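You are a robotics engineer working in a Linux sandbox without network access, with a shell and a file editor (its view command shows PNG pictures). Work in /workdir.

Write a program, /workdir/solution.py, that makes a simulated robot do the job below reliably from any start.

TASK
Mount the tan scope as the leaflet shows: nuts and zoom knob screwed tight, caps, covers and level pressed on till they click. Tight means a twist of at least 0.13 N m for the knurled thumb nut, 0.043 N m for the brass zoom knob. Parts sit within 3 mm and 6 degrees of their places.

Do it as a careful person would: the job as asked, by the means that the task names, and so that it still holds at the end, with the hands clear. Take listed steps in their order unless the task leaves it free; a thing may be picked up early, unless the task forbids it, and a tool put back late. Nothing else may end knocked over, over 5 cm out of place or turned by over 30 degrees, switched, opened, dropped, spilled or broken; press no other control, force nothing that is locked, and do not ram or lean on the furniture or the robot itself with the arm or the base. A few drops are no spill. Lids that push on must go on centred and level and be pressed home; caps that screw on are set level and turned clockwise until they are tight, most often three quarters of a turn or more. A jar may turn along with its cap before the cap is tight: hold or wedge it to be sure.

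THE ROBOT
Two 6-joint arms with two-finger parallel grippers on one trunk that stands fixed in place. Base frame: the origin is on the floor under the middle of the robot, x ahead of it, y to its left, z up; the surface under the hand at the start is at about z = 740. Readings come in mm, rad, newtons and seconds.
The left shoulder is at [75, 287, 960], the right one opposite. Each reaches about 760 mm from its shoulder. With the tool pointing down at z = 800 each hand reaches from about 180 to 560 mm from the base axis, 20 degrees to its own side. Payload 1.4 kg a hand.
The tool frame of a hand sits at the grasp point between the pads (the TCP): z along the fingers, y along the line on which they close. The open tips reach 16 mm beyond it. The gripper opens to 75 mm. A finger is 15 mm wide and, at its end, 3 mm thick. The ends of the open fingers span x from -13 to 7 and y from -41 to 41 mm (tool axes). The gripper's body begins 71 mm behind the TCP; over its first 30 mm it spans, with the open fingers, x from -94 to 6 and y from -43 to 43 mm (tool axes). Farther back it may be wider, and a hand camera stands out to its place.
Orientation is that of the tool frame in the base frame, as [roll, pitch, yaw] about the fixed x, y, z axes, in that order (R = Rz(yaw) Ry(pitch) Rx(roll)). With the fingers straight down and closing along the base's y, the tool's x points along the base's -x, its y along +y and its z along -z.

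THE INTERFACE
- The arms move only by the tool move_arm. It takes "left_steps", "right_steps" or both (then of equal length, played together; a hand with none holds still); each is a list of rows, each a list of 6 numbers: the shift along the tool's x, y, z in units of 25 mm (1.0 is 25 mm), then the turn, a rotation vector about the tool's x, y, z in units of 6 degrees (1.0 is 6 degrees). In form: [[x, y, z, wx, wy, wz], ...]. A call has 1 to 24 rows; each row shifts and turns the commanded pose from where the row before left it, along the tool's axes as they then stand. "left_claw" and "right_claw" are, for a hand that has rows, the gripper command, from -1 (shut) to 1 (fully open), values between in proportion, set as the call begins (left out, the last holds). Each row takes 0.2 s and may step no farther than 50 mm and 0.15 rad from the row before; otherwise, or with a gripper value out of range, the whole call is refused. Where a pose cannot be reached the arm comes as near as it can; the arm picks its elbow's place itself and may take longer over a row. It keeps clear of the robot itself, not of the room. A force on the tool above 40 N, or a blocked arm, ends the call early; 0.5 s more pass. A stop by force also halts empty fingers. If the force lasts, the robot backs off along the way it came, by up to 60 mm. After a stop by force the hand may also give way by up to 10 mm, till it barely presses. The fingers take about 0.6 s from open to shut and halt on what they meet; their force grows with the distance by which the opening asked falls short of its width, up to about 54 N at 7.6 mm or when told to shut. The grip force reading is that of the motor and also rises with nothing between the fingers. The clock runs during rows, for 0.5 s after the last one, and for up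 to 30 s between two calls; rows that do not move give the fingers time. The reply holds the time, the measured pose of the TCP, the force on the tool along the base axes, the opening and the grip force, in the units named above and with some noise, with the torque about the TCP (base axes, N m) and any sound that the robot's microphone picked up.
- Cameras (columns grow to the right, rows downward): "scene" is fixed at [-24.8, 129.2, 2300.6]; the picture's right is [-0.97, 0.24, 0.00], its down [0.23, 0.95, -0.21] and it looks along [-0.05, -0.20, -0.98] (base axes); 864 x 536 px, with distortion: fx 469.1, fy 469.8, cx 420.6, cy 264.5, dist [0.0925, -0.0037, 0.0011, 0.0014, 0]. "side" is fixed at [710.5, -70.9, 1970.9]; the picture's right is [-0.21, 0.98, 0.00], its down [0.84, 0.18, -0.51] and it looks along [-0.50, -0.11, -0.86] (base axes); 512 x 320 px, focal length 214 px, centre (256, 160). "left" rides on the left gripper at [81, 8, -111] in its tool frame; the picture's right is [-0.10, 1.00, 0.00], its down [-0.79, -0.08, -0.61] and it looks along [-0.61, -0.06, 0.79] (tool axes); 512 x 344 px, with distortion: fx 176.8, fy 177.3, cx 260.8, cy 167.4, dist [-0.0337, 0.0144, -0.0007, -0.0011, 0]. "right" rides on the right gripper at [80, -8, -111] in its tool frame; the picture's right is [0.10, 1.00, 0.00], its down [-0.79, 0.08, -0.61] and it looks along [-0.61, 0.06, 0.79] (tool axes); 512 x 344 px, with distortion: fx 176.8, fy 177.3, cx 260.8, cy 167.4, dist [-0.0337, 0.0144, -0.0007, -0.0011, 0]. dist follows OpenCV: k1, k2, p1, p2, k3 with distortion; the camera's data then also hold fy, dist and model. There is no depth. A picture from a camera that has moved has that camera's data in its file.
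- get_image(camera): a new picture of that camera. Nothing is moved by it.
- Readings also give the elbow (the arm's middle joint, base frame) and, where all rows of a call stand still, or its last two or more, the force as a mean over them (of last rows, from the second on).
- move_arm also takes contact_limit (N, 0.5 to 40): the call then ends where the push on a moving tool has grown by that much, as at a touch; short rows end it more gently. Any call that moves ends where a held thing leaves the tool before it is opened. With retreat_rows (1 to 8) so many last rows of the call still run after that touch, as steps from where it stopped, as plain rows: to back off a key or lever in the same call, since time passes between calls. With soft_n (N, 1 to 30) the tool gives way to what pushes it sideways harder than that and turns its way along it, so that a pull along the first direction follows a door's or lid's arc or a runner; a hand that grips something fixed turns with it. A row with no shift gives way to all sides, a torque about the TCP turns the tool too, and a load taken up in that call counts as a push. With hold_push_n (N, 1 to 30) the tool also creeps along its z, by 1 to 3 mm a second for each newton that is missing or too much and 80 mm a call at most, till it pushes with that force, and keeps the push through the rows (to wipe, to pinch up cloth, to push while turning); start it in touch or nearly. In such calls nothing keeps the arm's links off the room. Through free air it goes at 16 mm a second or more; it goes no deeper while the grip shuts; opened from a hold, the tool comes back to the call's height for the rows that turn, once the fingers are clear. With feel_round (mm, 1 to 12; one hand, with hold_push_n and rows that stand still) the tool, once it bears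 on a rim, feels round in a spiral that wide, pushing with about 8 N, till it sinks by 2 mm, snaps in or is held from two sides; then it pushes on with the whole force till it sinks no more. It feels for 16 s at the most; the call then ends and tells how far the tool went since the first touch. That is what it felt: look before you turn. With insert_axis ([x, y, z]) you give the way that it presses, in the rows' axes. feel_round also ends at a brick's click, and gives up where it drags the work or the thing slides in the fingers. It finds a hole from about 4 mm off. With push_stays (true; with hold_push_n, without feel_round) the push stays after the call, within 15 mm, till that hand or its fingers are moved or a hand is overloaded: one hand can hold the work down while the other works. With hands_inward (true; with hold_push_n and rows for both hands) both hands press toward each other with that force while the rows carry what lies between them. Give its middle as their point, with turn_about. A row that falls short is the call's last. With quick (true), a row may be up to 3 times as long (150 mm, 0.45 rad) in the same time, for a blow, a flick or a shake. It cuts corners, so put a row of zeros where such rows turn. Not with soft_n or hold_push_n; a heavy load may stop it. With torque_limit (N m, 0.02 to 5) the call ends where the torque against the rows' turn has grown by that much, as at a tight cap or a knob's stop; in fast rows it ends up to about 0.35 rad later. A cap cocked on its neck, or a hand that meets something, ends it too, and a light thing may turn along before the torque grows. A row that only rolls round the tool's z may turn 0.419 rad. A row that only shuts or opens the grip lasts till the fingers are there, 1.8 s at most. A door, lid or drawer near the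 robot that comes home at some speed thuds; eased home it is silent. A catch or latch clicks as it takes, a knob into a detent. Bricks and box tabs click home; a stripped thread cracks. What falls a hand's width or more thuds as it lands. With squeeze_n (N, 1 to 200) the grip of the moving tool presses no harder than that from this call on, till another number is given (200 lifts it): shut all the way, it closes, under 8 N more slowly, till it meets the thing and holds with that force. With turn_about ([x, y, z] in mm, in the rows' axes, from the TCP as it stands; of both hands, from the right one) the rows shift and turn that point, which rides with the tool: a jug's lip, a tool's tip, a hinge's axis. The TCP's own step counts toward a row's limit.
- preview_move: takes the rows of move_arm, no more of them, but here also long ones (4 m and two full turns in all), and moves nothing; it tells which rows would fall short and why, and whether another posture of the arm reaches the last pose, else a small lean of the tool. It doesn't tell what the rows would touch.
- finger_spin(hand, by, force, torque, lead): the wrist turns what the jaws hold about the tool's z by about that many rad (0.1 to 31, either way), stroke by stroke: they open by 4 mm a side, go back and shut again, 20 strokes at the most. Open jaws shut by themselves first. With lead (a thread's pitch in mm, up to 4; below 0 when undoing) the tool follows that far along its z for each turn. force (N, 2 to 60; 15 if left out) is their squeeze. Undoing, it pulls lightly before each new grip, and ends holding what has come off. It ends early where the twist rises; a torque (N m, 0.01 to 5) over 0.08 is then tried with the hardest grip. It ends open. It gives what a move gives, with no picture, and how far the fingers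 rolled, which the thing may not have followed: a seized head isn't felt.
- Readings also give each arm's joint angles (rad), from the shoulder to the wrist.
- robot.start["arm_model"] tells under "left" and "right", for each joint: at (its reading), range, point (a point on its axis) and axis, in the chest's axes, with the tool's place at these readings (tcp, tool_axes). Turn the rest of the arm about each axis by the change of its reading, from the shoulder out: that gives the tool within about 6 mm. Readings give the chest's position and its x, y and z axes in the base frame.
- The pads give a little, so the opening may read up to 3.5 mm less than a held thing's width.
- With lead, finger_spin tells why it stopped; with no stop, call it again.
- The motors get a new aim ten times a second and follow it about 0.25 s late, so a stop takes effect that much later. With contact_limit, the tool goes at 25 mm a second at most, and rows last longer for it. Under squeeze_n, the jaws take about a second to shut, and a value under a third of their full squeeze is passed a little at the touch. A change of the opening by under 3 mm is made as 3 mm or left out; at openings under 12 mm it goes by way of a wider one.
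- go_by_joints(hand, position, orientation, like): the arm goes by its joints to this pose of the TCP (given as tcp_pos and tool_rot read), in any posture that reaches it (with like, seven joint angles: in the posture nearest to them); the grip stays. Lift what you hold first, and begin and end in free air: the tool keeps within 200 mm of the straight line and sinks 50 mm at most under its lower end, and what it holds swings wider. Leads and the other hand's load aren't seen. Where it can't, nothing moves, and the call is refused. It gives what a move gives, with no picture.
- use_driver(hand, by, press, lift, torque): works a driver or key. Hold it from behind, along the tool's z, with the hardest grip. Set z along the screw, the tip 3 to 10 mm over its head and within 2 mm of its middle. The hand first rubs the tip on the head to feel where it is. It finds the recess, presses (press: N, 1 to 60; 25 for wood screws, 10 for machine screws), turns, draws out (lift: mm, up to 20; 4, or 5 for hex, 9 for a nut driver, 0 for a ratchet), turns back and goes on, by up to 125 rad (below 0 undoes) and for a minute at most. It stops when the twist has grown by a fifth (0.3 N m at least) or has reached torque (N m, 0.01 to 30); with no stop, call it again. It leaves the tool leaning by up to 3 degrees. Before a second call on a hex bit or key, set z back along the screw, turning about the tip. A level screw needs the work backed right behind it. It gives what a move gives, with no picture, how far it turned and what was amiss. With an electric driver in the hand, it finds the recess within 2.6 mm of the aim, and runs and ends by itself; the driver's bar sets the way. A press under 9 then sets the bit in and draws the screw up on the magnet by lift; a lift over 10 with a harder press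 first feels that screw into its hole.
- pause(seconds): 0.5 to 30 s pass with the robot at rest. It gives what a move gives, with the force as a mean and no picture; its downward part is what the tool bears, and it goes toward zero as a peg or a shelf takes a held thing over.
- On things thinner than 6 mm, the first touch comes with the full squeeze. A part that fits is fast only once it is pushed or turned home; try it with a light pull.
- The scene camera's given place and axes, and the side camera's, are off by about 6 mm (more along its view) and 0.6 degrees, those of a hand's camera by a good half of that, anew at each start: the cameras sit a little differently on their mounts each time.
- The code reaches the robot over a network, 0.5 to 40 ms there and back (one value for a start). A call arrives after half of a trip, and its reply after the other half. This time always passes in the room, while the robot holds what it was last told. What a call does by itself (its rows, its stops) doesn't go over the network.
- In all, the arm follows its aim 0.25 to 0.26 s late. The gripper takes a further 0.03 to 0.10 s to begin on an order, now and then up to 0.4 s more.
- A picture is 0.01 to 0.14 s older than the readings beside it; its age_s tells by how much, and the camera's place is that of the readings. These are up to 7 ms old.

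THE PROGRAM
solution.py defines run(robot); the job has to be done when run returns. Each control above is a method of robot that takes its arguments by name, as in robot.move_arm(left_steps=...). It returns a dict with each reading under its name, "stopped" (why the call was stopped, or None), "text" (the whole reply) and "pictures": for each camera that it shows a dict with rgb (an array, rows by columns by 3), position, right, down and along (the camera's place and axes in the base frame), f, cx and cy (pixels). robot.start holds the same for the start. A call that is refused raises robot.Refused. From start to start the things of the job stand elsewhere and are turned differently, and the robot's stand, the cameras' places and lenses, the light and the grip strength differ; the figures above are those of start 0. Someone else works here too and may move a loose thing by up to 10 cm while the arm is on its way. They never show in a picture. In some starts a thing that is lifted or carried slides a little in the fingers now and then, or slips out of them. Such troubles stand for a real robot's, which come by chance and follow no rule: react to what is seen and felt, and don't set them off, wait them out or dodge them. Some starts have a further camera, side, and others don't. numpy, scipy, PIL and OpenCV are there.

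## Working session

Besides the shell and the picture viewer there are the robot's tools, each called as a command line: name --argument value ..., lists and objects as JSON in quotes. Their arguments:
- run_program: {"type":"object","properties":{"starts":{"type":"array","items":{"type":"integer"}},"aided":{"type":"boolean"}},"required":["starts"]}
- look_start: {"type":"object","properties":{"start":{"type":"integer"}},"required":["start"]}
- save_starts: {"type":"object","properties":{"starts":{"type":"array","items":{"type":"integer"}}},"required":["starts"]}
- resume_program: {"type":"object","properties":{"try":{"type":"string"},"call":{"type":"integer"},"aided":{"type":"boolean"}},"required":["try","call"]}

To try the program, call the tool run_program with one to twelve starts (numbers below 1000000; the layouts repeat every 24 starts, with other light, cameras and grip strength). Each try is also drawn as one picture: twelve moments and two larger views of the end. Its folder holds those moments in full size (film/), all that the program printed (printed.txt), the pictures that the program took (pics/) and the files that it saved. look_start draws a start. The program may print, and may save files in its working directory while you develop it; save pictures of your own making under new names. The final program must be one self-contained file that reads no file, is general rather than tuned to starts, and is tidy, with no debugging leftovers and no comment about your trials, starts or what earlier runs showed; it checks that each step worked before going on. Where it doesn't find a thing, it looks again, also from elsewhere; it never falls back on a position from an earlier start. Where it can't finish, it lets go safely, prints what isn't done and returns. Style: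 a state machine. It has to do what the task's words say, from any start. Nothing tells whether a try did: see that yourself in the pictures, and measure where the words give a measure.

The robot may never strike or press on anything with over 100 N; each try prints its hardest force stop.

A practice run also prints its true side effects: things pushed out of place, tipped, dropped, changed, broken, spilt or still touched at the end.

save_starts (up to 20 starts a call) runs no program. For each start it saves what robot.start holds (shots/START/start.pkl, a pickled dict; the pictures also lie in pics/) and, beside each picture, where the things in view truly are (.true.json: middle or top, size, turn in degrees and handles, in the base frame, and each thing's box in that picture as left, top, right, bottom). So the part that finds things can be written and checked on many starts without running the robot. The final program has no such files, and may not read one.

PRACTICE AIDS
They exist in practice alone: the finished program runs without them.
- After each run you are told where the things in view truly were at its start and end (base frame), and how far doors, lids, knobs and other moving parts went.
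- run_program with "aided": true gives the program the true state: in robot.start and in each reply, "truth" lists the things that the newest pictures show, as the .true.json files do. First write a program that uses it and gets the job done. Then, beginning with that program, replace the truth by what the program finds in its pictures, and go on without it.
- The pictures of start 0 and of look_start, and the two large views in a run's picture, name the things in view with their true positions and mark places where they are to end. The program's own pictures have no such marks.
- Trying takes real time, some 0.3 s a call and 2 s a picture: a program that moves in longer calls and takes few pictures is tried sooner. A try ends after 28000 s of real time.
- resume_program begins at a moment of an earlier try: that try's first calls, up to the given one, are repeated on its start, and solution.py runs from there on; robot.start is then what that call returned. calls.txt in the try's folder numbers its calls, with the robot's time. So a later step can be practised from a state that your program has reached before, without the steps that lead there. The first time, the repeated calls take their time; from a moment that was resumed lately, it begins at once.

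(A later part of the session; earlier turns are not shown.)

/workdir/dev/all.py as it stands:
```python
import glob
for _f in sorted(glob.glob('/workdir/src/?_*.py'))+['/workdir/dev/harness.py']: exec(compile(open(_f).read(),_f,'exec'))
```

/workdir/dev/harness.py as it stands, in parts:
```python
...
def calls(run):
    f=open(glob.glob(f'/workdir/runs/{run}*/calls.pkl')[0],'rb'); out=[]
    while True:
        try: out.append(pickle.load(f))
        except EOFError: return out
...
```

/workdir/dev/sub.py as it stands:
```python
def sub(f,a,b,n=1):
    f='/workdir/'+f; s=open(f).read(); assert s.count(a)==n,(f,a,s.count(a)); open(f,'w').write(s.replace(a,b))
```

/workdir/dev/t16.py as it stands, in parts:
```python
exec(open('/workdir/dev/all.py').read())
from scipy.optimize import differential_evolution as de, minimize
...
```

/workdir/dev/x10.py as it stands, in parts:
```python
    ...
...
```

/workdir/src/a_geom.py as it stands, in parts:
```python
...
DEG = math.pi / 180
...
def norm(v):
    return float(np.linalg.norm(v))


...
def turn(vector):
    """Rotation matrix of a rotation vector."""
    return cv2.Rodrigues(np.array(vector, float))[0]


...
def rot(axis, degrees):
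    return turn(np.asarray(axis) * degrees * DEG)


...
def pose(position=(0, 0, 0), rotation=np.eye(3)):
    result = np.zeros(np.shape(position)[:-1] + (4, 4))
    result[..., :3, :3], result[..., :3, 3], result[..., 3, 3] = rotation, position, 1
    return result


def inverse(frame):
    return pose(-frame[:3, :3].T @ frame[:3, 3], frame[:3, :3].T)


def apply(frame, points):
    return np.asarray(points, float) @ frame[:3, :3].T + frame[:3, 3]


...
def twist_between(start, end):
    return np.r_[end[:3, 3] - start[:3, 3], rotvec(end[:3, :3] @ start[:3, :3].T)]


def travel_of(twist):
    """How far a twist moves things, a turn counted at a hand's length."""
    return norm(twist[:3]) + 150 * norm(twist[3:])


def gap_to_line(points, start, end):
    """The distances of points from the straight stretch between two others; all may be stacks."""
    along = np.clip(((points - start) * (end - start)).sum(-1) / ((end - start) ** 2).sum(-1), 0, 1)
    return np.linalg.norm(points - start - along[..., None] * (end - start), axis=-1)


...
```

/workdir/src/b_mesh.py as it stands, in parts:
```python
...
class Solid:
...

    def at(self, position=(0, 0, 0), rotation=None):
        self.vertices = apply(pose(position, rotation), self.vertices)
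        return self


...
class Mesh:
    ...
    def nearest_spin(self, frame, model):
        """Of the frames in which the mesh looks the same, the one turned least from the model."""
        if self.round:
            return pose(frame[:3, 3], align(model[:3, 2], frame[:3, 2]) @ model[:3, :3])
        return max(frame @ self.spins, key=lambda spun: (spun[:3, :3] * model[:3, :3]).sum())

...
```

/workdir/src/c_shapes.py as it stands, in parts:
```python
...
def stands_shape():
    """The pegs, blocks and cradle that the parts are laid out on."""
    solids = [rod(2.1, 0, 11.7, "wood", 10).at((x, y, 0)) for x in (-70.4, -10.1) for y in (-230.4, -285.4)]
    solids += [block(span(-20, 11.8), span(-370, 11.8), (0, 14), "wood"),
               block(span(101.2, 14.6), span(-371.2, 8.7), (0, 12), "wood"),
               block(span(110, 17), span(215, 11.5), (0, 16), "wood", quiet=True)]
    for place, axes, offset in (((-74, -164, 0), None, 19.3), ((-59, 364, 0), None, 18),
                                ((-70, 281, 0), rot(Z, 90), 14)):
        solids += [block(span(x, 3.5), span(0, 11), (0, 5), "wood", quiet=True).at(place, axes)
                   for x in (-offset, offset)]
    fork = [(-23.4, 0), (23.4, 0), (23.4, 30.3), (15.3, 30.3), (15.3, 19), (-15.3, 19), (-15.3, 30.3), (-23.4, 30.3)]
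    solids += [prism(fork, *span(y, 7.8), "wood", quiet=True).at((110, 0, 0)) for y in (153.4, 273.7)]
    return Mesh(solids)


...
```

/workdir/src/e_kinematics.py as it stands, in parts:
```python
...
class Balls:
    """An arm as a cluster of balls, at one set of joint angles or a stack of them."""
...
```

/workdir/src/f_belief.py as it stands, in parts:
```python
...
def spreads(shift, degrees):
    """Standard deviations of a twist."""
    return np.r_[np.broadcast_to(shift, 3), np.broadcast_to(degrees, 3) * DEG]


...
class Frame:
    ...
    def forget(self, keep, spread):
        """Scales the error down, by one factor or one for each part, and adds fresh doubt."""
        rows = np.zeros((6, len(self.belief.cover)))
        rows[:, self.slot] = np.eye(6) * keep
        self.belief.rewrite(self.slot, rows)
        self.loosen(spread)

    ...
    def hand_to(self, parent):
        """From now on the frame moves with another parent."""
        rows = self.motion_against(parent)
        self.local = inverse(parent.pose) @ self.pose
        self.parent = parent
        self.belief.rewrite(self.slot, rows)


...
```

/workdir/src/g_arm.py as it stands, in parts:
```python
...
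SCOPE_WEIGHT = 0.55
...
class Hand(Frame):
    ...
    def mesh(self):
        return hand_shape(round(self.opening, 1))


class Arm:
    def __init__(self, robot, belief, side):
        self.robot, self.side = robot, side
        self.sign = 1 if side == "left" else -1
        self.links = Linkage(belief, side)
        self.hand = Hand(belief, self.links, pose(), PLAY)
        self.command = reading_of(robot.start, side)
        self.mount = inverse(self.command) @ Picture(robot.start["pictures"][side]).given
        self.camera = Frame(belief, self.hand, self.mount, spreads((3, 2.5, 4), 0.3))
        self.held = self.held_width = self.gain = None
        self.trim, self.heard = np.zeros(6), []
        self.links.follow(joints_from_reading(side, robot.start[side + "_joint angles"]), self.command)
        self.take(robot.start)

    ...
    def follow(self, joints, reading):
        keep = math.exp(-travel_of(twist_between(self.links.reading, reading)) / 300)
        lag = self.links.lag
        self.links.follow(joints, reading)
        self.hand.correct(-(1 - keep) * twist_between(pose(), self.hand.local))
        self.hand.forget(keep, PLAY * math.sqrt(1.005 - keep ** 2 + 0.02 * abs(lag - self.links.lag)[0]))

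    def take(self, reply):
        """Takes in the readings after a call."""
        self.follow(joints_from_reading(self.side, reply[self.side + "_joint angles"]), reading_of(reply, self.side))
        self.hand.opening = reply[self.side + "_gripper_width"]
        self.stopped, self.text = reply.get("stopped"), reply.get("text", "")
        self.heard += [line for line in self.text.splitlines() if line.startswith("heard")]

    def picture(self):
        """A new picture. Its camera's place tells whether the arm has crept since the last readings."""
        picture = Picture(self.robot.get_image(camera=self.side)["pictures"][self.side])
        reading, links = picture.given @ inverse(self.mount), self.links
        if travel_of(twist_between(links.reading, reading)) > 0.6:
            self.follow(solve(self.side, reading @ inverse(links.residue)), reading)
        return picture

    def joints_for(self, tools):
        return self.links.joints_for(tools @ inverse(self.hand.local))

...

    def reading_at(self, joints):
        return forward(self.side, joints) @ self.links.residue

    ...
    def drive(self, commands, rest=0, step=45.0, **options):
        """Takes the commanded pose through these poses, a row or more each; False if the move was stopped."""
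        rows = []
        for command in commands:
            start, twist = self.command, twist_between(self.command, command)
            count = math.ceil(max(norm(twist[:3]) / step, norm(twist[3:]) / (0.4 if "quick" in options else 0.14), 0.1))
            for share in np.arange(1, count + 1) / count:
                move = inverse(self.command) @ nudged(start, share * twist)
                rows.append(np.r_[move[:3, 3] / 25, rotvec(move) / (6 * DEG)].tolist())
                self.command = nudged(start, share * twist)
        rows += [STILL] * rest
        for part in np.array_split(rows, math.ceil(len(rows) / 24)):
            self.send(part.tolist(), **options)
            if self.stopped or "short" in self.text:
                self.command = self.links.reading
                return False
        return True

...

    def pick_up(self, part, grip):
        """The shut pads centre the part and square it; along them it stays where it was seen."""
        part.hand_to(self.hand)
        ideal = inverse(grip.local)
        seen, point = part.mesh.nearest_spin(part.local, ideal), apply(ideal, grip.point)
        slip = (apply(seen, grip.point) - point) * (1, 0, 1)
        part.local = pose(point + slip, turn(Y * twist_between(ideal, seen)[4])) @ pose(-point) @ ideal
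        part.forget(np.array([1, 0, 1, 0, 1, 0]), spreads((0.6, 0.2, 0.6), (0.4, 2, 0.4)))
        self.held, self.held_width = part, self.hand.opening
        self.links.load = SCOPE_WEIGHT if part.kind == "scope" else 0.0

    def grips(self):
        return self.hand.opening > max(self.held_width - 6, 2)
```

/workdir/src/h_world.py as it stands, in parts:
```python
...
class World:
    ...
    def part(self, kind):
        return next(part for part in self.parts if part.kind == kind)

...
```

```bash
cd /workdir; ls runs/024_start1 | grep -v -E "^v_|^ck_"; grep -v -E "look|settle|fingers|held|judge" runs/024_start1/log.txt | grep -v stroke | cut -c1-190 | sed -n 1,175p
```

```text
calls.pkl
calls.txt
film
film.png
log.txt
pics
printed.txt
solution.py
STATE choose zoom knob call 587 t 848 cpu 1
  plan knob [ -21. -371.   24.] right Seat cost 0.5 (0.0 0.2 0.2) w 14 take z,x [ 0.75  0.11 -0.65] [-0.64 -0.1  -0.76] leave [ 0.41  0.65 -0.64] [-0.34 -0.55 -0.77] 0.5s
STATE approach zoom knob call 587 t 848 cpu 2
  confirm knob True True bel [ -20.4 -371.7   24.1] true [ -20 -370   24] y-90 t0 0.1s
STATE grasp zoom knob call 589 t 852 cpu 2
STATE carry zoom knob call 597 t 859 cpu 3
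STATE insert zoom knob call 599 t 863 cpu 3
   cmd 605 h 8.9 f 0 off [-0.2 -0.8  9.4] rot [ 0.1  0.  -0. ] F [-0.  0.  1.] bel [ -1.2  90.2 109.7] true [  0  92 110] y-40 t2
   cmd 606 h 6.7 f 0 off [-0.4 -0.2  6.4] rot [0.1 0.  0.1] F [ 1. -1.  1.] bel [ -1.4  90.8 106.7] true [  0  92 107] y-40 t2
   cmd 607 h 4.6 f 0 off [-0.7 -0.2  3.8] rot [0.  0.1 0. ] F [-0. -1.  1.] bel [ -1.7  90.7 104.2] true [  0  92 105] y-40 t2
   cmd 608 h 2.4 f 0 off [-1.2 -0.2  2.6] rot [ 0.1  0.2 -0. ] F [-1. -2.  6.] bel [ -2.2  90.7 102.9] true [  0  92 104] y-40 t0
   cmd 609 h 0.3 f 0 off [-1.4 -0.   2. ] rot [ 0.1  0.3 -0.1] F [-4. -4.  8.] bel [ -2.3  90.9 102.3] true [  0  92 104] y-40 t0
   cmd 610 h -1.9 f 0 off [-1.1  0.2  1.5] rot [ 0.4  0.5 -0. ] F [-5. -4. 11.] bel [ -2.1  91.1 101.8] true [  0  92 104] y-40 t0
   cmd 611 h -4.0 f 0 off [-1.5  0.8  0.9] rot [0.5 0.4 0.1] F [-6. -7. 16.] bel [ -2.4  91.7 101.2] true [  0  92 104] y-40 t0
   cmd 612 h -2.1 f 0 off [-0.6  0.2  1.7] rot [0.4 0.3 0. ] F [-7. -7. 11.] bel [ -1.6  91.1 102. ] true [  0  92 104] y-57 t0
   cmd 613 h -1.3 f 0 off [-0.3 -0.4  2. ] rot [ 0.3 -0.1 -0.2] F [-7. -6.  9.] bel [ -1.2  90.6 102.4] true [  0  92 104] y-74 t0
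   cmd 614 h -1.0 f 0 off [ 0.7 -1.4  2.5] rot [ 0.  -0.7 -0.2] F [-5. -3.  7.] bel [ -0.2  89.5 102.8] true [  0  92 104] y-90 t0
   cmd 615 h 4.9 f 0 off [-0.4  0.2  4.4] rot [ 0.2 -0.   0.1] F [-0. -1. -5.] bel [ -1.4  91.1 104.7] true [  0  92 104] y-90 t1
   cmd 616 h 7.3 f 0 off [ 0.1 -0.1  4.9] rot [0.2 0.  0.1] F [ 1. -0. -8.] bel [ -0.9  90.8 105.3] true [  0  92 104] y-90 t1
   cmd 617 h 9.7 f 0 off [-1.2  0.2  5.4] rot [0.1 0.3 0.2] F [  2.   1. -10.] bel [ -2.1  91.2 105.7] true [  0  92 104] y-90 t1
   cmd 618 h 12.1 f 0 off [-1.6  0.1  6.2] rot [0.1 0.6 0.3] F [ 5.  3. -9.] bel [ -2.6  91.  106.5] true [ -1  92 104] y-90 t1
   cmd 619 h 5.2 f 0 off [-1.7 -0.2  3.9] rot [ 0.1  0.2 -0. ] F [1. 1. 2.] bel [ -2.7  90.7 104.3] true [ -1  92 104] y-90 t0
  ENTER zoom knob True aim [0. 0.] h 3.9
STATE release zoom knob call 619 t 880 cpu 3
  is_at knob True [ 0.3 -0.2 -0.6] 0.4
  released knob bel [ -1.7  91.  104.3] true [ -1  92 104] y-90 t0
STATE tighten zoom knob call 622 t 882 cpu 3
  turning right 500.0 300.0 lean 10 0.0s
   ! 677 right stopped in row 9 (right hand): the torque grew by the amount asked; the commanded pose is now the measured one []
   ! 685 right stopped in row 5 (right hand): the torque grew by the amount asked; the commanded pose is now the measured one []
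   ! 689 right stopped in row 3 (right hand): the torque grew by the amount asked; the commanded pose is now the measured one []
  tightened [ 0.1 -0.1 -0.4] bel [-2.  89.6 99.9] true [ -2  92 100] y-40 t0
STATE choose large cap call 692 t 1026 cpu 5
  plan large cap [-114.  300.   10.] left Seat cost 2.4 (0.6 0.4 1.4) w 33.8 take z,x [ 0.14 -0.46 -0.88] [-0.25  0.84 -0.48] leave [ 0.31 -0.39 -0.87] [-0.54  0.68 -0.5 ] 0.5s
STATE approach large cap call 692 t 1026 cpu 6
  confirm large cap True True bel [-114.3  299.5   10.3] true [-113  299   10] y180 t0 0.2s
STATE grasp large cap call 695 t 1034 cpu 6
STATE carry large cap call 703 t 1041 cpu 7
STATE insert large cap call 705 t 1044 cpu 7
   cmd 712 h 16.9 f 0 off [ 0.5  0.3 17. ] rot [0.1 0.1 0.2] F [-3.  2. -0.] bel [ -1.8  -1.1 106.4] true [ -2   1 106] y-158 t0
   cmd 713 h 14.4 f 0 off [-0.6  0.4 13.9] rot [0.2 0.1 0.2] F [-3.  4. -0.] bel [ -2.9  -1.1 103.3] true [ -3   1 103] y-158 t0
   cmd 714 h 11.9 f 0 off [ 0.3 -0.1 12.9] rot [-0.   0.   0.1] F [ 0.  0. -0.] bel [ -2.   -1.7 102.3] true [ -2   1 102] y-158 t0
   cmd 715 h 9.4 f 0 off [ 0.6 -0.5  9.5] rot [-0.3 -0.3  0.1] F [-0. -0.  0.] bel [-1.6 -2.  98.9] true [-2  0 99] y-158 t1
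   cmd 716 h 6.9 f 0 off [ 0.8 -0.2  8.3] rot [-0.3 -0.3  0.2] F [-0. -0.  0.] bel [-1.4 -1.7 97.7] true [-2  0 97] y-158 t1
   cmd 717 h 4.4 f 0 off [ 0.5 -0.7  5.1] rot [-0.2 -0.2  0.1] F [0. 0. 1.] bel [-1.7 -2.2 94.5] true [-2  0 94] y-158 t1
   cmd 718 h 2.0 f 0 off [ 0.4 -0.3  3.4] rot [-0.2 -0.2  0.1] F [ 1. -0.  0.] bel [-1.7 -1.8 92.8] true [-2  0 93] y-158 t1
   cmd 719 h -0.5 f 0 off [ 0.7 -0.5  0.8] rot [-0.1 -0.1  0.2] F [-1.  1.  2.] bel [-1.4 -2.  90.1] true [-2  0 90] y-158 t1
   cmd 720 h -3.0 f 0 off [ 1.1 -1.1  0.5] rot [-0.3 -0.3  0.1] F [ 3. -2.  5.] bel [-1.  -2.7 89.9] true [-1 -1 90] y-158 t1
   cmd 721 h -5.5 f 0 off [ 1.4 -0.9 -0.5] rot [-0.3 -0.3  0.2] F [ 1. -1.  8.] bel [-0.7 -2.4 88.9] true [-1 -1 90] y-158 t1
   ! 722 left  ['heard: snap']
   cmd 722 h -1.5 f 7 off [ 0.7  0.4 -2.4] rot [ 0.2 -0.4 -0. ] F [-2.  2.  9.] bel [-1.4 -1.1 86.9] true [-1  0 89] y-158 t0
   cmd 723 h -3.4 f 0 off [ 1.7 -0.4 -0.9] rot [-0.2 -0.2 -0.1] F [-4.  1.  3.] bel [-0.4 -1.9 88.5] true [-1  0 89] y-158 t0
  ENTER large cap True aim [0. 0.] h -0.9
STATE release large cap call 723 t 1059 cpu 7
  is_at large cap True [-0.6 -0.4  0.3] 1.4
  released large cap bel [-2.4 -1.2 89.4] true [-1  0 89] y-158 t0
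STATE choose small cap call 726 t 1061 cpu 8
  plan small cap [-71. 281.  14.] left Seat cost 5.2 (0.6 3.1 1.5) w 28 take z,x [ 0.63 -0.   -0.78] [-0.78  0.01 -0.63] leave [ 0.64 -0.28 -0.72] [-0.77 -0.2  -0.6 ] 0.2s
STATE approach small cap call 726 t 1061 cpu 8
  confirm small cap True True bel [-70.8 280.9  14.4] true [-70 281  14] y-89 t90 0.2s
STATE grasp small cap call 728 t 1064 cpu 8
STATE carry small cap call 735 t 1070 cpu 9
STATE insert small cap call 737 t 1074 cpu 9
   cmd 745 h 14.4 f 0 off [ 1.8 -0.3 14.3] rot [-0.3 -0.2 -0. ] F [-2. -0.  0.] bel [-45.3  -1.7  62. ] true [-45  -1  61] y-90 t91
   cmd 746 h 11.9 f 0 off [ 1.3 -1.5 11.8] rot [ 0.1 -0.2  0.1] F [1. 2. 1.] bel [-42.9  -2.8  61.6] true [-43  -2  61] y-90 t91
   cmd 747 h 9.4 f 0 off [ 1.  -1.4 10.7] rot [ 0.1  0.4 -0.3] F [0. 2. 2.] bel [-41.7  -2.7  61.3] true [-42  -3  60] y-90 t91
   cmd 748 h 6.9 f 0 off [-0.1 -1.6 10.5] rot [ 0.2  0.7 -0.5] F [1. 2. 5.] bel [-41.5  -3.   60.2] true [-42  -3  59] y-90 t90
   cmd 749 h 4.4 f 0 off [-0.8 -1.5 10.3] rot [ 0.3  1.1 -0.8] F [1. 1. 5.] bel [-41.3  -2.9  59.5] true [-42  -3  58] y-90 t90
   cmd 750 h 9.3 f 5 off [ 0.1 -0.6  7.9] rot [-0.1  0.3 -0.1] F [-2. -0.  5.] bel [-38.9  -2.   60.4] true [-42  -3  58] y-90 t90
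   cmd 751 h 6.9 f 0 off [-0.6 -0.8  9.5] rot [ 0.3  0.7 -0.6] F [1. 0. 2.] bel [-40.5  -2.2  59.7] true [-42  -3  58] y-90 t90
   cmd 753 h 13.1 f 0 off [-1.2 -0.5 12.6] rot [ 0.5  0.4 -0.4] F [-0. -2. -2.] bel [-43.5  -1.7  59.1] true [-41   0  58] y-90 t91
   cmd 754 h 15.0 f 0 off [-0.8  0.3 14.9] rot [ 0.5  0.4 -0.4] F [ 0.  1. -1.] bel [-45.8  -0.9  59.4] true [-44   1  58] y-90 t91
   cmd 755 h 17.0 f 0 off [-0.5 -0.5 17. ] rot [ 0.3  0.4 -0.1] F [-1. -4. -2.] bel [-47.8  -1.7  59.7] true [-46   1  58] y-90 t91
  ENTER small cap False aim [0. 0.] h 17.0
   cmd 760 h 14.4 f 0 off [ 2.1 -0.7 14.1] rot [-0.5 -0.1  0.3] F [-0.  0.  1.] bel [-45.1  -1.8  62.4] true [-45  -2  61] y-90 t91
   cmd 761 h 11.9 f 0 off [ 0.6 -0.1 12. ] rot [-0.5 -0.1  0.3] F [1. 2. 1.] bel [-42.9  -1.1  60.9] true [-43  -1  60] y-90 t91
   cmd 762 h 9.4 f 0 off [-0.2 -0.5 10.7] rot [-0.   0.2  0.2] F [1. 4. 4.] bel [-41.6  -1.6  60. ] true [-41  -1  59] y-90 t91
   cmd 763 h 6.9 f 0 off [0.1 0.1 9.1] rot [0.  0.  0.2] F [1. 1. 2.] bel [-40.1  -0.9  60.4] true [-40  -1  60] y-90 t91
   cmd 764 h 4.4 f 0 off [ 0.  -0.   5.5] rot [ 0.1 -0.1  0.3] F [-1.  2.  2.] bel [-36.4  -1.1  60.3] true [-36  -1  59] y-90 t91
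   cmd 765 h 2.0 f 0 off [0.1 0.3 2.7] rot [ 0.1 -0.1  0.3] F [-0.  1.  2.] bel [-33.6  -0.8  60.4] true [-34  -1  60] y-90 t91
   cmd 766 h -0.5 f 0 off [0.2 0.9 0.8] rot [ 0.1 -0.1  0.2] F [0. 3. 3.] bel [-31.7  -0.2  60.5] true [-32   0  60] y-90 t91
   cmd 767 h -3.0 f 0 off [-0.8  0.3 -0. ] rot [-0.   0.5 -0.3] F [1. 1. 3.] bel [-30.9  -0.8  59.5] true [-31  -1  59] y-90 t91
   cmd 768 h -5.5 f 0 off [-1.4  0.4 -0.3] rot [ 0.4  0.9 -0.4] F [4. 4. 7.] bel [-30.6  -0.7  59. ] true [-31  -1  58] y-90 t90
   cmd 769 h -1.3 f 7 off [ 0.5  1.6 -2.7] rot [ 0.  -0.   0.5] F [-1. -1.  3.] bel [-28.2   0.6  60.8] true [-31  -1  58] y-90 t91
   cmd 770 h -2.0 f 10 off [ 1.   1.  -3.4] rot [-0.   0.2  0.9] F [-1. -1.  7.] bel [-27.5  -0.   61.4] true [-31  -1  59] y-90 t91
   ! 771 left  ['heard: snap']
   cmd 771 h -2.0 f 13 off [ 1.8  1.2 -5. ] rot [-0.1  0.1  0.9] F [-4.  3. 13.] bel [-26.    0.3  62.2] true [-30  -1  59] y-89 t90
   cmd 772 h -6.0 f 0 off [ 0.2  0.9 -1.5] rot [ 0.2  0.8 -0.3] F [ 1. -2.  2.] bel [-29.5  -0.1  60.5] true [-30   0  59] y-90 t90
  ENTER small cap True aim [0. 0.] h -1.5
STATE release small cap call 772 t 1103 cpu 10
  is_at small cap True [0. 0. 0.] 0.0
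  released small cap bel [-30.8  -1.   60.4] true [-30   0  59] y-90 t90
STATE choose big cover call 775 t 1105 cpu 10
  plan big cover [ -75. -165.   30.] right Seat cost 3.3 (0.0 0.7 2.6) w 58 take z,x [ 0.01  0.5  -0.87] [0.03 0.87 0.5 ] leave [ 0.44  0.49 -0.75] [-0.23  0.87  0.43] 0.2s
STATE approach big cover call 775 t 1105 cpu 11
  confirm big cover True True bel [ -75.  -165.    30.2] true [ -74 -164   29] y0 t90 0.2s
STATE grasp big cover call 778 t 1114 cpu 11
STATE carry big cover call 786 t 1121 cpu 11
STATE insert big cover call 788 t 1124 cpu 11
   cmd 797 h 15.7 f 0 off [-0.5  0.4 15.3] rot [0. 0. 0.] F [-3.  1. -0.] bel [  -2.1 -175.2   61.5] true [  -2 -174   60] y0 t89
   cmd 798 h 13.4 f 0 off [-0.4  0.7 13.3] rot [0.1 0.  0.1] F [1. 1. 2.] bel [  -2.  -173.3   61.8] true [  -2 -172   60] y0 t89
   cmd 799 h 11.0 f 0 off [ 0.5  0.5 11.9] rot [-0.   0.1 -0. ] F [ 3. -2.  2.] bel [  -1.1 -171.8   61.7] true [  -1 -171   60] y0 t89
   cmd 800 h 8.6 f 0 off [0.6 0.1 9.8] rot [-0.3  0.  -0.1] F [ 2. -2.  1.] bel [  -1.  -169.7   61.2] true [  -1 -169   60] y0 t89
   cmd 801 h 6.2 f 0 off [0.6 0.2 6.5] rot [-0.3  0.  -0.1] F [ 3. -3.  2.] bel [  -1.  -166.4   61.3] true [  -1 -165   60] y0 t89
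   cmd 802 h 3.9 f 0 off [ 0.2 -0.2  5. ] rot [-0.6  0.1  0. ] F [-2.  1. -1.] bel [  -1.3 -164.9   60.9] true [  -1 -164   60] y1 t89
   cmd 803 h 1.5 f 0 off [ 0.6 -0.2  3. ] rot [-0.5  0.1  0.1] F [ 2. -1.  1.] bel [  -1.  -163.    60.9] true [  -1 -162   59] y1 t89
   cmd 804 h -0.9 f 0 off [ 0.6 -0.8  2.5] rot [-0.5  0.1  0.1] F [0. 0. 3.] bel [  -1.  -162.4   60.4] true [   0 -162   59] y1 t89
   cmd 805 h -3.3 f 0 off [ 0.9 -1.1  1.2] rot [-0.7  0.1 -0.3] F [-1.  3.  9.] bel [  -0.7 -161.1   60. ] true [   0 -162   59] y0 t89
   cmd 806 h -5.6 f 0 off [ 0.8 -1.2  0.3] rot [-0.9  0.1 -0.4] F [-3.  5. 12.] bel [  -0.8 -160.3   59.9] true [   0 -161   59] y0 t88
   cmd 807 h -0.7 f 7 off [ 0.4 -1.  -0. ] rot [-0.5  0.2 -0.3] F [ 2. -0.  7.] bel [  -1.1 -159.9   60.1] true [   0 -161   59] y0 t89
   cmd 808 h -1.0 f 10 off [ 0.2 -0.5 -0.1] rot [-0.2  0.4 -0.3] F [-2. -1.  9.] bel [  -1.4 -159.8   60.6] true [   0 -161   59] y0 t89
   cmd 809 h -1.1 f 13 off [-0.  -0.5 -0.9] rot [-0.3  0.4 -0. ] F [-2.  3. 11.] bel [  -1.6 -159.    60.5] true [   0 -161   59] y0 t89
   ! 810 right  ['heard: snap']
   cmd 810 h -1.9 f 16 off [-0.6 -0.4 -3.7] rot [0.4 0.3 0.2] F [ 0. -0. 12.] bel [  -2.1 -156.3   60.7] true [  -1 -159   59] y0 t90
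   cmd 811 h -4.7 f 0 off [ 0.6 -0.5 -1.4] rot [-0.6  0.2 -0.5] F [-1. -1.  1.] bel [  -1.  -158.5   60.6] true [  -1 -158   59] y0 t90
  ENTER big cover True aim [0. 0.] h -1.4
STATE release big cover call 811 t 1143 cpu 12
  is_at big cover True [-0.6  0.1 -0.8] 0.4
  released big cover bel [  -1.6 -159.9   61.1] true [  -1 -158   59] y0 t90
STATE choose small cover call 814 t 1145 cpu 12
  plan small cover [-60. 365.  24.] left Seat cost 3.6 (0.0 0.3 3.2) w 47.2 take z,x [-0.01  0.01 -1.  ] [0.03 1.   0.01] leave [ 0.87 -0.02 -0.5 ] [ 0.02  1.   -0.  ] 0.1s
STATE approach small cover call 814 t 1145 cpu 12
  confirm small cover True True bel [-60.2 365.   24. ] true [-59 364  23] y0 t90 0.1s
STATE grasp small cover call 817 t 1153 cpu 12
STATE carry small cover call 826 t 1160 cpu 12
STATE insert small cover call 828 t 1165 cpu 13
   cmd 832 h 15.5 f 0 off [ 0.  -0.3 15.3] rot [-0.4 -0.2 -0.3] F [-0.  0.  0.] bel [ -1.7 173.5  60.4] true [ -3 176  59] y0 t91
   cmd 833 h 13.2 f 0 off [-0.7  0.9 12.8] rot [0.  0.1 0.1] F [-1. -1.  1.] bel [ -2.5 171.   59.3] true [ -3 174  58] y0 t91
   cmd 834 h 10.8 f 0 off [-0.4  0.4 11.9] rot [0.3 0.1 0.4] F [-0.  2.  2.] bel [ -2.2 170.1  59.8] true [ -3 173  59] y-1 t90
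   cmd 835 h 8.5 f 0 off [-0.9  0.4 11.6] rot [0.4 0.1 0.8] F [ 0. -0.  2.] bel [ -2.7 169.8  59.8] true [ -3 173  59] y-1 t90
   cmd 836 h 6.1 f 0 off [-1.3  0.5 11.1] rot [0.8 0.  1.2] F [-0. -1.  3.] bel [ -3.1 169.3  59.7] true [ -4 173  59] y-1 t90
   cmd 837 h 10.1 f 5 off [-0.5  1.4  8.5] rot [ 0.1  0.3 -0.1] F [-2.  0.  5.] bel [ -2.3 166.7  58.8] true [ -3 173  59] y0 t90
   cmd 838 h 7.5 f 0 off [-0.6  1.7 11.6] rot [0.3 0.1 1.2] F [ 1. -2. -1.] bel [ -2.4 169.8  58.4] true [ -3 173  58] y0 t90
   cmd 840 h 13.5 f 0 off [-1.1  2.5 13.9] rot [0.3 0.1 0.3] F [ 0.  1. -1.] bel [ -2.9 172.1  57.6] true [ -4 175  57] y0 t90
   cmd 841 h 15.8 f 0 off [-1.1  2.7 15.8] rot [0.3 0.1 0.4] F [ 0. -0. -1.] bel [ -2.9 174.   57.4] true [ -4 177  57] y0 t90
   cmd 842 h 18.0 f 0 off [-1.4  2.4 18.3] rot [ 0.1  0.2 -0.1] F [ 0. -2. -1.] bel [ -3.2 176.5  57.7] true [ -5 179  57] y0 t91
  ENTER small cover False aim [0. 0.] h 18.3
   cmd 845 h 15.5 f 0 off [ 0.   0.2 16.2] rot [0.1 0.1 0. ] F [-0.  0.  1.] bel [ -1.6 174.4  60. ] true [ -2 177  59] y0 t91
   cmd 846 h 13.1 f 0 off [ 0.3 -0.4 13.2] rot [-0.1 -0.   0. ] F [-1.  1.  2.] bel [ -1.3 171.4  60.5] true [ -1 174  60] y1 t91
   cmd 847 h 10.8 f 0 off [-0.1 -0.2 12.3] rot [0.2 0.  0.4] F [-1. -2.  2.] bel [ -1.7 170.5  60.3] true [ -2 173  60] y0 t91
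   cmd 848 h 8.4 f 0 off [-0.3  0.2 11.9] rot [ 0.6 -0.2  0.9] F [-0. -3.  3.] bel [ -1.9 170.   60. ] true [ -2 173  60] y0 t90
   cmd 849 h 6.1 f 0 off [ 0.3 -0.4 11.3] rot [ 0.6 -0.3  0.9] F [-1.  2.  2.] bel [ -1.4 169.5  60.6] true [ -2 173  60] y0 t90
   cmd 850 h 10.3 f 5 off [ 1.2 -0.   2.6] rot [-1.1  0.1 -1.9] F [-0.  2.  0.] bel [ -0.5 160.8  60.2] true [ -1 164  59] y1 t92
   cmd 851 h 1.6 f 0 off [1.4 0.1 3.4] rot [-0.1  0.2  0.1] F [-1.  1.  0.] bel [ -0.2 161.6  60. ] true [ -1 164  59] y0 t91
   cmd 853 h 1.9 f 7 off [ 1.1  0.  -0.4] rot [ 0.1  0.1 -0.2] F [-1.  2.  6.] bel [ -0.5 157.7  60.1] true [ -1 163  59] y0 t90
   cmd 854 h -1.4 f 10 off [ 0.7 -0.2 -2. ] rot [0.3 0.2 0.1] F [1. 3. 8.] bel [ -0.9 156.2  60.4] true [ -1 163  60] y0 t90
   cmd 855 h -2.0 f 13 off [ 1.  -0.4 -2.5] rot [0.5 0.3 0.3] F [-3.  3. 12.] bel [ -0.6 155.7  60.5] true [ -1 163  60] y-1 t90
   cmd 856 h -2.0 f 16 off [ 0.9 -0.1 -3.6] rot [0.4 0.2 0.2] F [-2.  1. 12.] bel [ -0.7 154.5  60.3] true [ -1 162  60] y-1 t90
   cmd 857 h -2.0 f 19 off [ 1.  -0.5 -6.3] rot [ 0.1  0.3 -0.2] F [ 0.  4. 12.] bel [ -0.6 151.9  60.6] true [ -1 161  60] y0 t90
   cmd 858 h -2.0 f 22 off [ 1.2 -0.4 -9.3] rot [-0.   0.5 -1. ] F [-0.  4. 13.] bel [ -0.5 148.9  60.5] true [  0 158  60] y-1 t90
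   ! 859 left  ['heard: snap']
   cmd 859 h -2.0 f 25 off [  2.3  -0.3 -20.4] rot [-1.2  0.9 -3.6] F [ 1.  6. 16.] bel [  0.7 137.8  60.4] true [  1 147  59] y-1 t91
   cmd 860 h -21.4 f 0 off [  1.3   0.4 -15.3] rot [1.  0.  1.1] F [-1. -2.  5.] bel [ -0.3 142.9  59.8] true [ -1 146  59] y0 t90
  ENTER small cover True aim [0. 0.] h -15.3
STATE release small cover call 860 t 1193 cpu 13
  is_at small cover False [ 2.5 -3.1 -9.1] 1.7
  released small cover bel [  0.1 157.4  60.2] true [ -1 146  59] y0 t90
STATE choose level call 863 t 1196 cpu 13
  plan level [  13. -188.   -0.] right Site cost 6.5 (0.5 0.3 0.8) w 29.2 take z,x [-0.07  0.26 -0.96] [-0.26  0.93  0.27] leave [ 0.21 -0.13 -0.97] [ 0.83 -0.5   0.25] 0.5s
STATE approach level call 863 t 1196 cpu 14
  confirm level False False bel [  12.6 -188.2   10. ] true [  13 -187    9] y-73 t0 0.2s
STATE choose level call 867 t 1206 cpu 14
STATE search level call 867 t 1206 cpu 14
  discover 1 True [] 0.1s | ['bel [  12.6 -187.2   10. ] true [  13 -187    9] y-73 t0']
STATE choose level call 869 t 1210 cpu 15
  plan level [  13. -187.   -0.] right Site cost 7.0 (0.5 0.9 0.7) w 29.2 take z,x [-0.07  0.25 -0.97] [-0.25  0.93  0.26] leave [ 0.21 -0.13 -0.97] [ 0.83 -0.51  0.25] 0.4s
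STATE approach level call 869 t 1210 cpu 15
  confirm level False False bel [  12.6 -187.2   10. ] true [  13 -187    9] y-73 t0 0.2s
STATE choose level call 871 t 1215 cpu 16
STATE search level call 871 t 1215 cpu 16
  discover 1 True [] 0.1s | ['bel [  12.8 -187.3   10. ] true [  13 -187    9] y-73 t0']
STATE choose level call 873 t 1218 cpu 16
  plan level [  13. -187.   -0.] right Site cost 7.4 (0.5 1.2 0.8) w 29.2 take z,x [-0.08  0.25 -0.96] [-0.25  0.93  0.26] leave [ 0.21 -0.13 -0.97] [ 0.83 -0.51  0.25] 0.4s
STATE approach level call 873 t 1218 cpu 17
  confirm level False False bel [  12.8 -187.3   10. ] true [  13 -187    9] y-73 t0 0.2s
```

View /workdir/runs/024_start1/film/11_1363s.png

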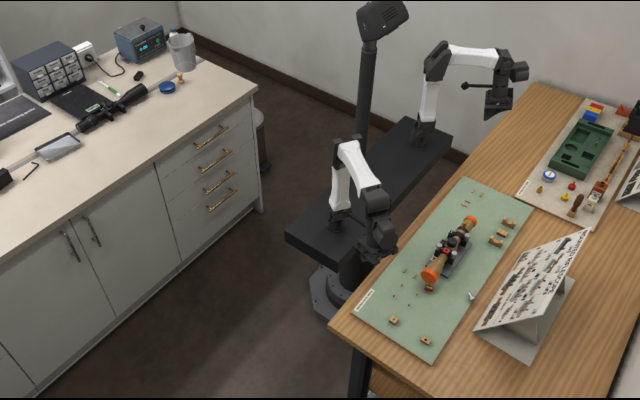

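```bash
cd /workdir; cp -r src bak/src_2; cat > /tmp/ed1.py <<'EOF'
exec(open('/workdir/dev/sub.py').read())
sub('src/b_mesh.py','def at(self, position=(0, 0, 0), rotation=None):','def at(self, position=(0, 0, 0), rotation=np.eye(3)):')
sub('src/c_shapes.py','(((-74, -164, 0), None, 19.3), ((-59, 364, 0), None, 18),\n                                ((-70, 281, 0), rot(Z, 90), 14)):','(((-74, -164, 0), 0, 19.3), ((-59, 364, 0), 0, 18), ((-70, 281, 0), 90, 14)):')
sub('src/c_shapes.py','for place, axes, offset in','for place, yaw, offset in')
sub('src/c_shapes.py','.at(place, axes)','.at(place, rot(Z, yaw))')
sub('src/a_geom.py','''    """How far a twist moves things, a turn counted at a hand's length."""
    return norm(twist[:3]) + 150 * norm(twist[3:])
''','''    """How far a twist moves things, a turn counted at a hand's length."""
    return norm(twist[:3]) + 150 * norm(twist[3:])


def travel_between(starts, end):
    """About the same for two poses; the first may be a stack."""
    return (np.linalg.norm(starts[..., :3, 3] - end[:3, 3], axis=-1)
            + 106 * np.linalg.norm(starts[..., :3, :3] - end[:3, :3], axis=(-1, -2)))
''')
s=open('/workdir/src/a_geom.py').read()
a=s.index('def travel_of'); b=s.index('def gap_to_line')
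s=s[:a]+'''def travel_between(starts, end):
    """How far poses are apart, a turn counted at a hand's length; the first may be a stack."""
    return (np.linalg.norm(starts[..., :3, 3] - end[:3, 3], axis=-1)
            + 150 * np.linalg.norm(starts[..., :3, :3] - end[:3, :3], axis=(-1, -2)) / math.sqrt(2))


'''+s[b:]
open('/workdir/src/a_geom.py','w').write(s)
f='src/g_arm.py'
sub(f,'''    def __init__(self, robot, belief, side):
        self.robot, self.side = robot, side
''','''    def __init__(self, robot, belief, side, heard):
        self.robot, self.side, self.heard = robot, side, heard
''')
sub(f,'''        self.trim, self.heard = np.zeros(6), []
''','''        self.trim, self.mishaps = np.zeros(6), []
''')
sub(f,'travel_of(twist_between(self.links.reading, reading))','travel_between(self.links.reading, reading)')
sub(f,'travel_of(twist_between(links.reading, reading))','travel_between(links.reading, reading)')
sub(f,'''        self.stopped, self.text = reply.get("stopped"), reply.get("text", "")
        self.heard += [line for line in self.text.splitlines() if line.startswith("heard")]
''','''        text = reply.get("text", "")
        self.stopped, self.fell_short = reply.get("stopped"), "short by" in text
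        self.heard += [line for line in text.splitlines() if line.startswith("heard")]
''')
sub(f,'if self.stopped or "short" in self.text:','if self.stopped or self.fell_short:')
sub(f,'''    def reading_at(self, joints):''','''    def balls_at(self, tools, opening):
        return Balls(self.side, self.joints_for(tools), opening)

    def shyness(self, tools):
        """A cost for tool poses near those where something has just gone wrong."""
        return sum(5 * np.exp(-(travel_between(tools, mishap) / 60) ** 2) for mishap in self.mishaps)

    def reading_at(self, joints):''')
s=open('/workdir/'+f).read()
a=s.index('    def pick_up'); b=s.index('    def grips(self)')
s=s[:a]+'''    def pick_up(self, part, grip):
        """The shut pads centre the part and square it, unless it was far askew;
        along them it stays where it was seen."""
        part.hand_to(self.hand)
        ideal = inverse(grip.local)
        seen, point = part.mesh.nearest_spin(part.local, ideal), apply(ideal, grip.point)
        slip, tilt = (apply(seen, grip.point) - point) * (1, 0, 1), twist_between(ideal, seen)[3:]
        askew = (tilt - np.clip(tilt, -5 * DEG, 5 * DEG)) * (0.7, 0, 0.7)
        part.local = pose(point + slip, turn(askew + Y * tilt)) @ pose(-point) @ ideal
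        part.forget(np.array([1, 0, 1, 0, 1, 0]), spreads((0.6, 0.2, 0.6), (0.4, 2, 0.4) + np.abs(askew) / DEG))
        self.held, self.held_width = part, self.hand.opening
        self.links.load = SCOPE_WEIGHT if part.kind == "scope" else 0.0

    def part_with(self):
        self.held, self.links.load = None, 0.0

'''+s[b:]
open('/workdir/'+f,'w').write(s)
EOF
python3 /tmp/ed1.py; grep -h "short" runs/02[345]*/log.txt | cut -c1-260 | sort | uniq | shuf -n 6 --random-source=/bin/ls; grep -h "tightened" runs/023*/log.txt | cut -c1-120; grep -h -A3 "STATE grasp" runs/02[34]*/log.txt | grep look | cut -c1-330 | head -5
```

```text
  tightened [ 0.  -0.1 -0.9] bel [ 28.7 -52.9  80.1] true [ 29 -52  80] y169 t0
  tightened [-0.1  0.1 -0.2] bel [28.9 51.  80.8] true [29 52 80] y123 t0
  tightened [ 0.  -0.1 -0.2] bel [-30.1 -52.5  80.9] true [-30 -52  80] y139 t0
   look 14 left [0.1 0.9 0.3|0.1 0.1 0.2] jig:0.56/43 board:0.81/41 scope:0.48/303 red strap:0.73/13 nut:0.45/9 nut:0.60/10 small cap:0.66/46 hand:0.83/77 jig [-0.3 0.4 0.1|-0.1 -0.1 -0.1] 0.2s
   look 60 right [0.0 -0.6 0.2|-0.1 0.0 -0.0] jig:0.83/237 board:0.98/69 stands:0.86/49 scope:0.75/233 red strap:0.75/147 plain strap:0.80/82 nut:0.06/12 level:0.89/142 hand:0.94/75 jig [-0.2 0.5 0.2|-0.0 -0.1 0.0] 0.2s
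   look 87 right [1.2 -0.7 0.4|-0.1 -0.1 -0.0] jig:0.37/225 board:0.92/17 scope:0.33/106 red strap:0.60/104 plain strap:0.81/92 hand:0.92/81 jig [0.2 0.2 0.3|-0.0 -0.0 -0.0] 0.2s
   look 113 right [0.1 -0.3 0.2|0.0 -0.1 0.0] board:0.84/59 stands:0.83/39 scope:0.72/176 nut:0.28/67 nut:0.00/10 big cover:0.71/88 level:0.69/80 hand:0.67/80 jig [0.0 0.2 0.3|-0.0 -0.0 -0.1] 0.1s
   look 304 right [0.0 0.9 0.1|0.1 -0.1 0.1] jig:0.46/72 board:0.80/172 stands:0.85/14 scope:0.67/64 nut:0.76/7 nut:0.34/60 big cover:0.83/123 hand:0.96/82 jig [-0.6 -0.6 0.6|-0.0 0.0 0.0] 0.2s
```

```bash
cd /workdir; grep -h " ! " runs/023*/log.txt | grep -v torque | cut -c1-330 | head; python3 - <<'EOF'
exec(open('/workdir/dev/all.py').read())
import collections
c=collections.Counter()
for r in ('025_start0','023_start2'):
    for n,name,kw,d in calls(r):
        for l in d.get('text','').split('\n'):
            if 'short' in l:
                import re; c[name+': '+re.sub(r'[-\d.]+','N',l)[:260]]+=1
for k,v in c.most_common(12): print(v,k)
EOF
```

```text
   ! 24 left stopped in row 8 (left hand): the held thing left the tool; the commanded pose is now the measured one []Traceback (most recent call last):
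  File "<stdin>", line 5, in <module>
  File "/workdir/dev/harness.py", line 27, in calls
    f=open(glob.glob(f'/workdir/runs/{run}*/calls.pkl')[0],'rb'); out=[]
           ~~~~~~~~~~~~~~~~~~~~~~~~~~~~~~~~~~~~~~~~~~~~^^^
IndexError: list index out of range
```

```bash
cd /workdir; grep -h "   ! " runs/023_start2/log.txt | cut -c1-400 | head -5; ls runs/025_start0; cat dev/x10.py | head -40;  python3 - <<'EOF'
exec(open('/workdir/dev/all.py').read())
import collections,re
c=collections.Counter()
for r in ('023_start2',):
    for n,name,kw,d in calls(r):
        for l in d.get('text','').split('\n'):
            if 'short' in l: c[name+': '+re.sub(r'[-\d.]+','N',l)[:360]]+=1
for k,v in c.most_common(12): print(v,k)
EOF
```

```text
calls.txt
film
film.png
pics
printed.txt
probe.pkl
solution.py
def sid(): return int(os.getcwd().split('start')[-1].split('_')[0])
def run(robot):
    w=World(robot); L,R=w.arms; rng=np.random.default_rng(sid()); out=[]
    def go(arm,tool):
        arm.sweep(joint_path([arm.links.joints,arm.joints_for(tool)]))
    def probe(arm,tool,other):
        move=inverse(arm.links.reading)@tool
        try: d=robot.preview_move(**{arm.side+'_steps':[np.r_[move[:3,3]/25,rotvec(move)/(6*DEG)].tolist()]})
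        except robot.Refused as e: d={'text':'REFUSED '+str(e)}
        out.append((arm.side,tool,arm.links.reading,other.links.joints,other.hand.opening,d['text']))
        if len(out)<6: print(d['text'])
    mode=sid()%4
    if mode<2:
        go(L,pose((270,450,1010),hand_axes(20,10))); go(R,pose((380,-60,930),hand_axes(0,0)))
        while len(out)<450:
            tool=pose((rng.uniform(170,360),rng.uniform(-330,230),rng.uniform(770,980)),hand_axes(rng.uniform(-150,150),rng.uniform(-60,60),rng.uniform(-40,40)))
            j=solve('right',tool)
            wr=apply(tool,(-44,0,-166))
            if room_in_joints(j)>0.05 and min(wr[0],apply(tool,(100,0,-120))[0],apply(tool,(-94,0,-100))[0])<215: probe(R,tool,L)
    else:
        go(R,pose((380,-330,1000),hand_axes(0,0)))
        for k in range(5):
            go(L,pose((430,rng.uniform(-40,60),900),hand_axes(rng.uniform(-60,20),rng.uniform(-10,40),rng.uniform(-25,10))))
            n=len(out)
            while len(out)<n+90:
                tool=pose((rng.uniform(300,560),rng.uniform(-230,20),rng.uniform(800,1000)),hand_axes(rng.uniform(-90,120),rng.uniform(-30,60),rng.uniform(-40,40)))
                if room_in_joints(solve('right',tool))>0.05: probe(R,tool,L)
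    pickle.dump(out,open('probe.pkl','wb'))
15 move_arm: right hand out of reach, approached as far as the arm can: row N (row N: the arm would meet the robot's body; short by N mm and N rad)
```

```bash
cd /workdir; python3 - <<'EOF'
import pickle,collections,re,glob
c=collections.Counter()
for f in glob.glob('runs/025*/probe.pkl'):
    for r in pickle.load(open(f,'rb')): c[re.sub(r'[-\d.]+','N',r[-1])[:130]]+=1
for k,v in c.most_common(8): print(v,k)
c=collections.Counter()
for f in glob.glob('runs/0[12]*/calls.pkl'):
    f=open(f,'rb')
    try:
        while True:
            n,name,kw,d=pickle.load(f)
            for l in d.get('text','').split('\n'):
                if ':' in l and not l.startswith(('left_','right_','time_s','chest')) or 'short' in l: c[re.sub(r'[-\d.]+','N',l)[:170]]+=1
    except Exception as e: pass
for k,v in c.most_common(25): print(v,k)
EOF
```

```text
1264 every row is in reach
264 right hand would fall short: row N (row N: the arm would meet the robot's body; short by N mm and N rad; no clear posture reaches 
255 right hand would fall short: row N (row N: the arm would meet the other arm; short by N mm and N rad; no clear posture reaches the
8 right hand would fall short: row N (row N: the arm would meet the other arm; short by N mm and N rad; another posture of the arm r
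7 right hand would fall short: row N (row N: joint N at its end (N is at the shoulder); short by N mm and N rad; another posture of 
1 right hand would fall short: row N (row N: joint N at its end (N is at the shoulder); short by N mm and N rad; no clear posture re
1 right hand would fall short: row N (row N: the arm would meet the robot's body; short by N mm and N rad; another posture of the ar
1254 right joints allow a turn about the tool's z of: [N, N]
608 left joints allow a turn about the tool's z of: [N, N]
35 stopped in row N (right hand): the torque grew by the amount asked; the commanded pose is now the measured one
15 right hand out of reach, approached as far as the arm can: row N (row N: the arm would meet the robot's body; short by N mm and N rad)
6 right hand out of reach, approached as far as the arm can: row N (row N: joint N at its end (N is at the shoulder); short by N mm and N rad)
5 heard: snap
2 fingers rolled: N
2 strokes: N
1 stopped in row N (left hand): the held thing left the tool; the commanded pose is now the measured one
1 stopped: the arm has no room for the strokes
```

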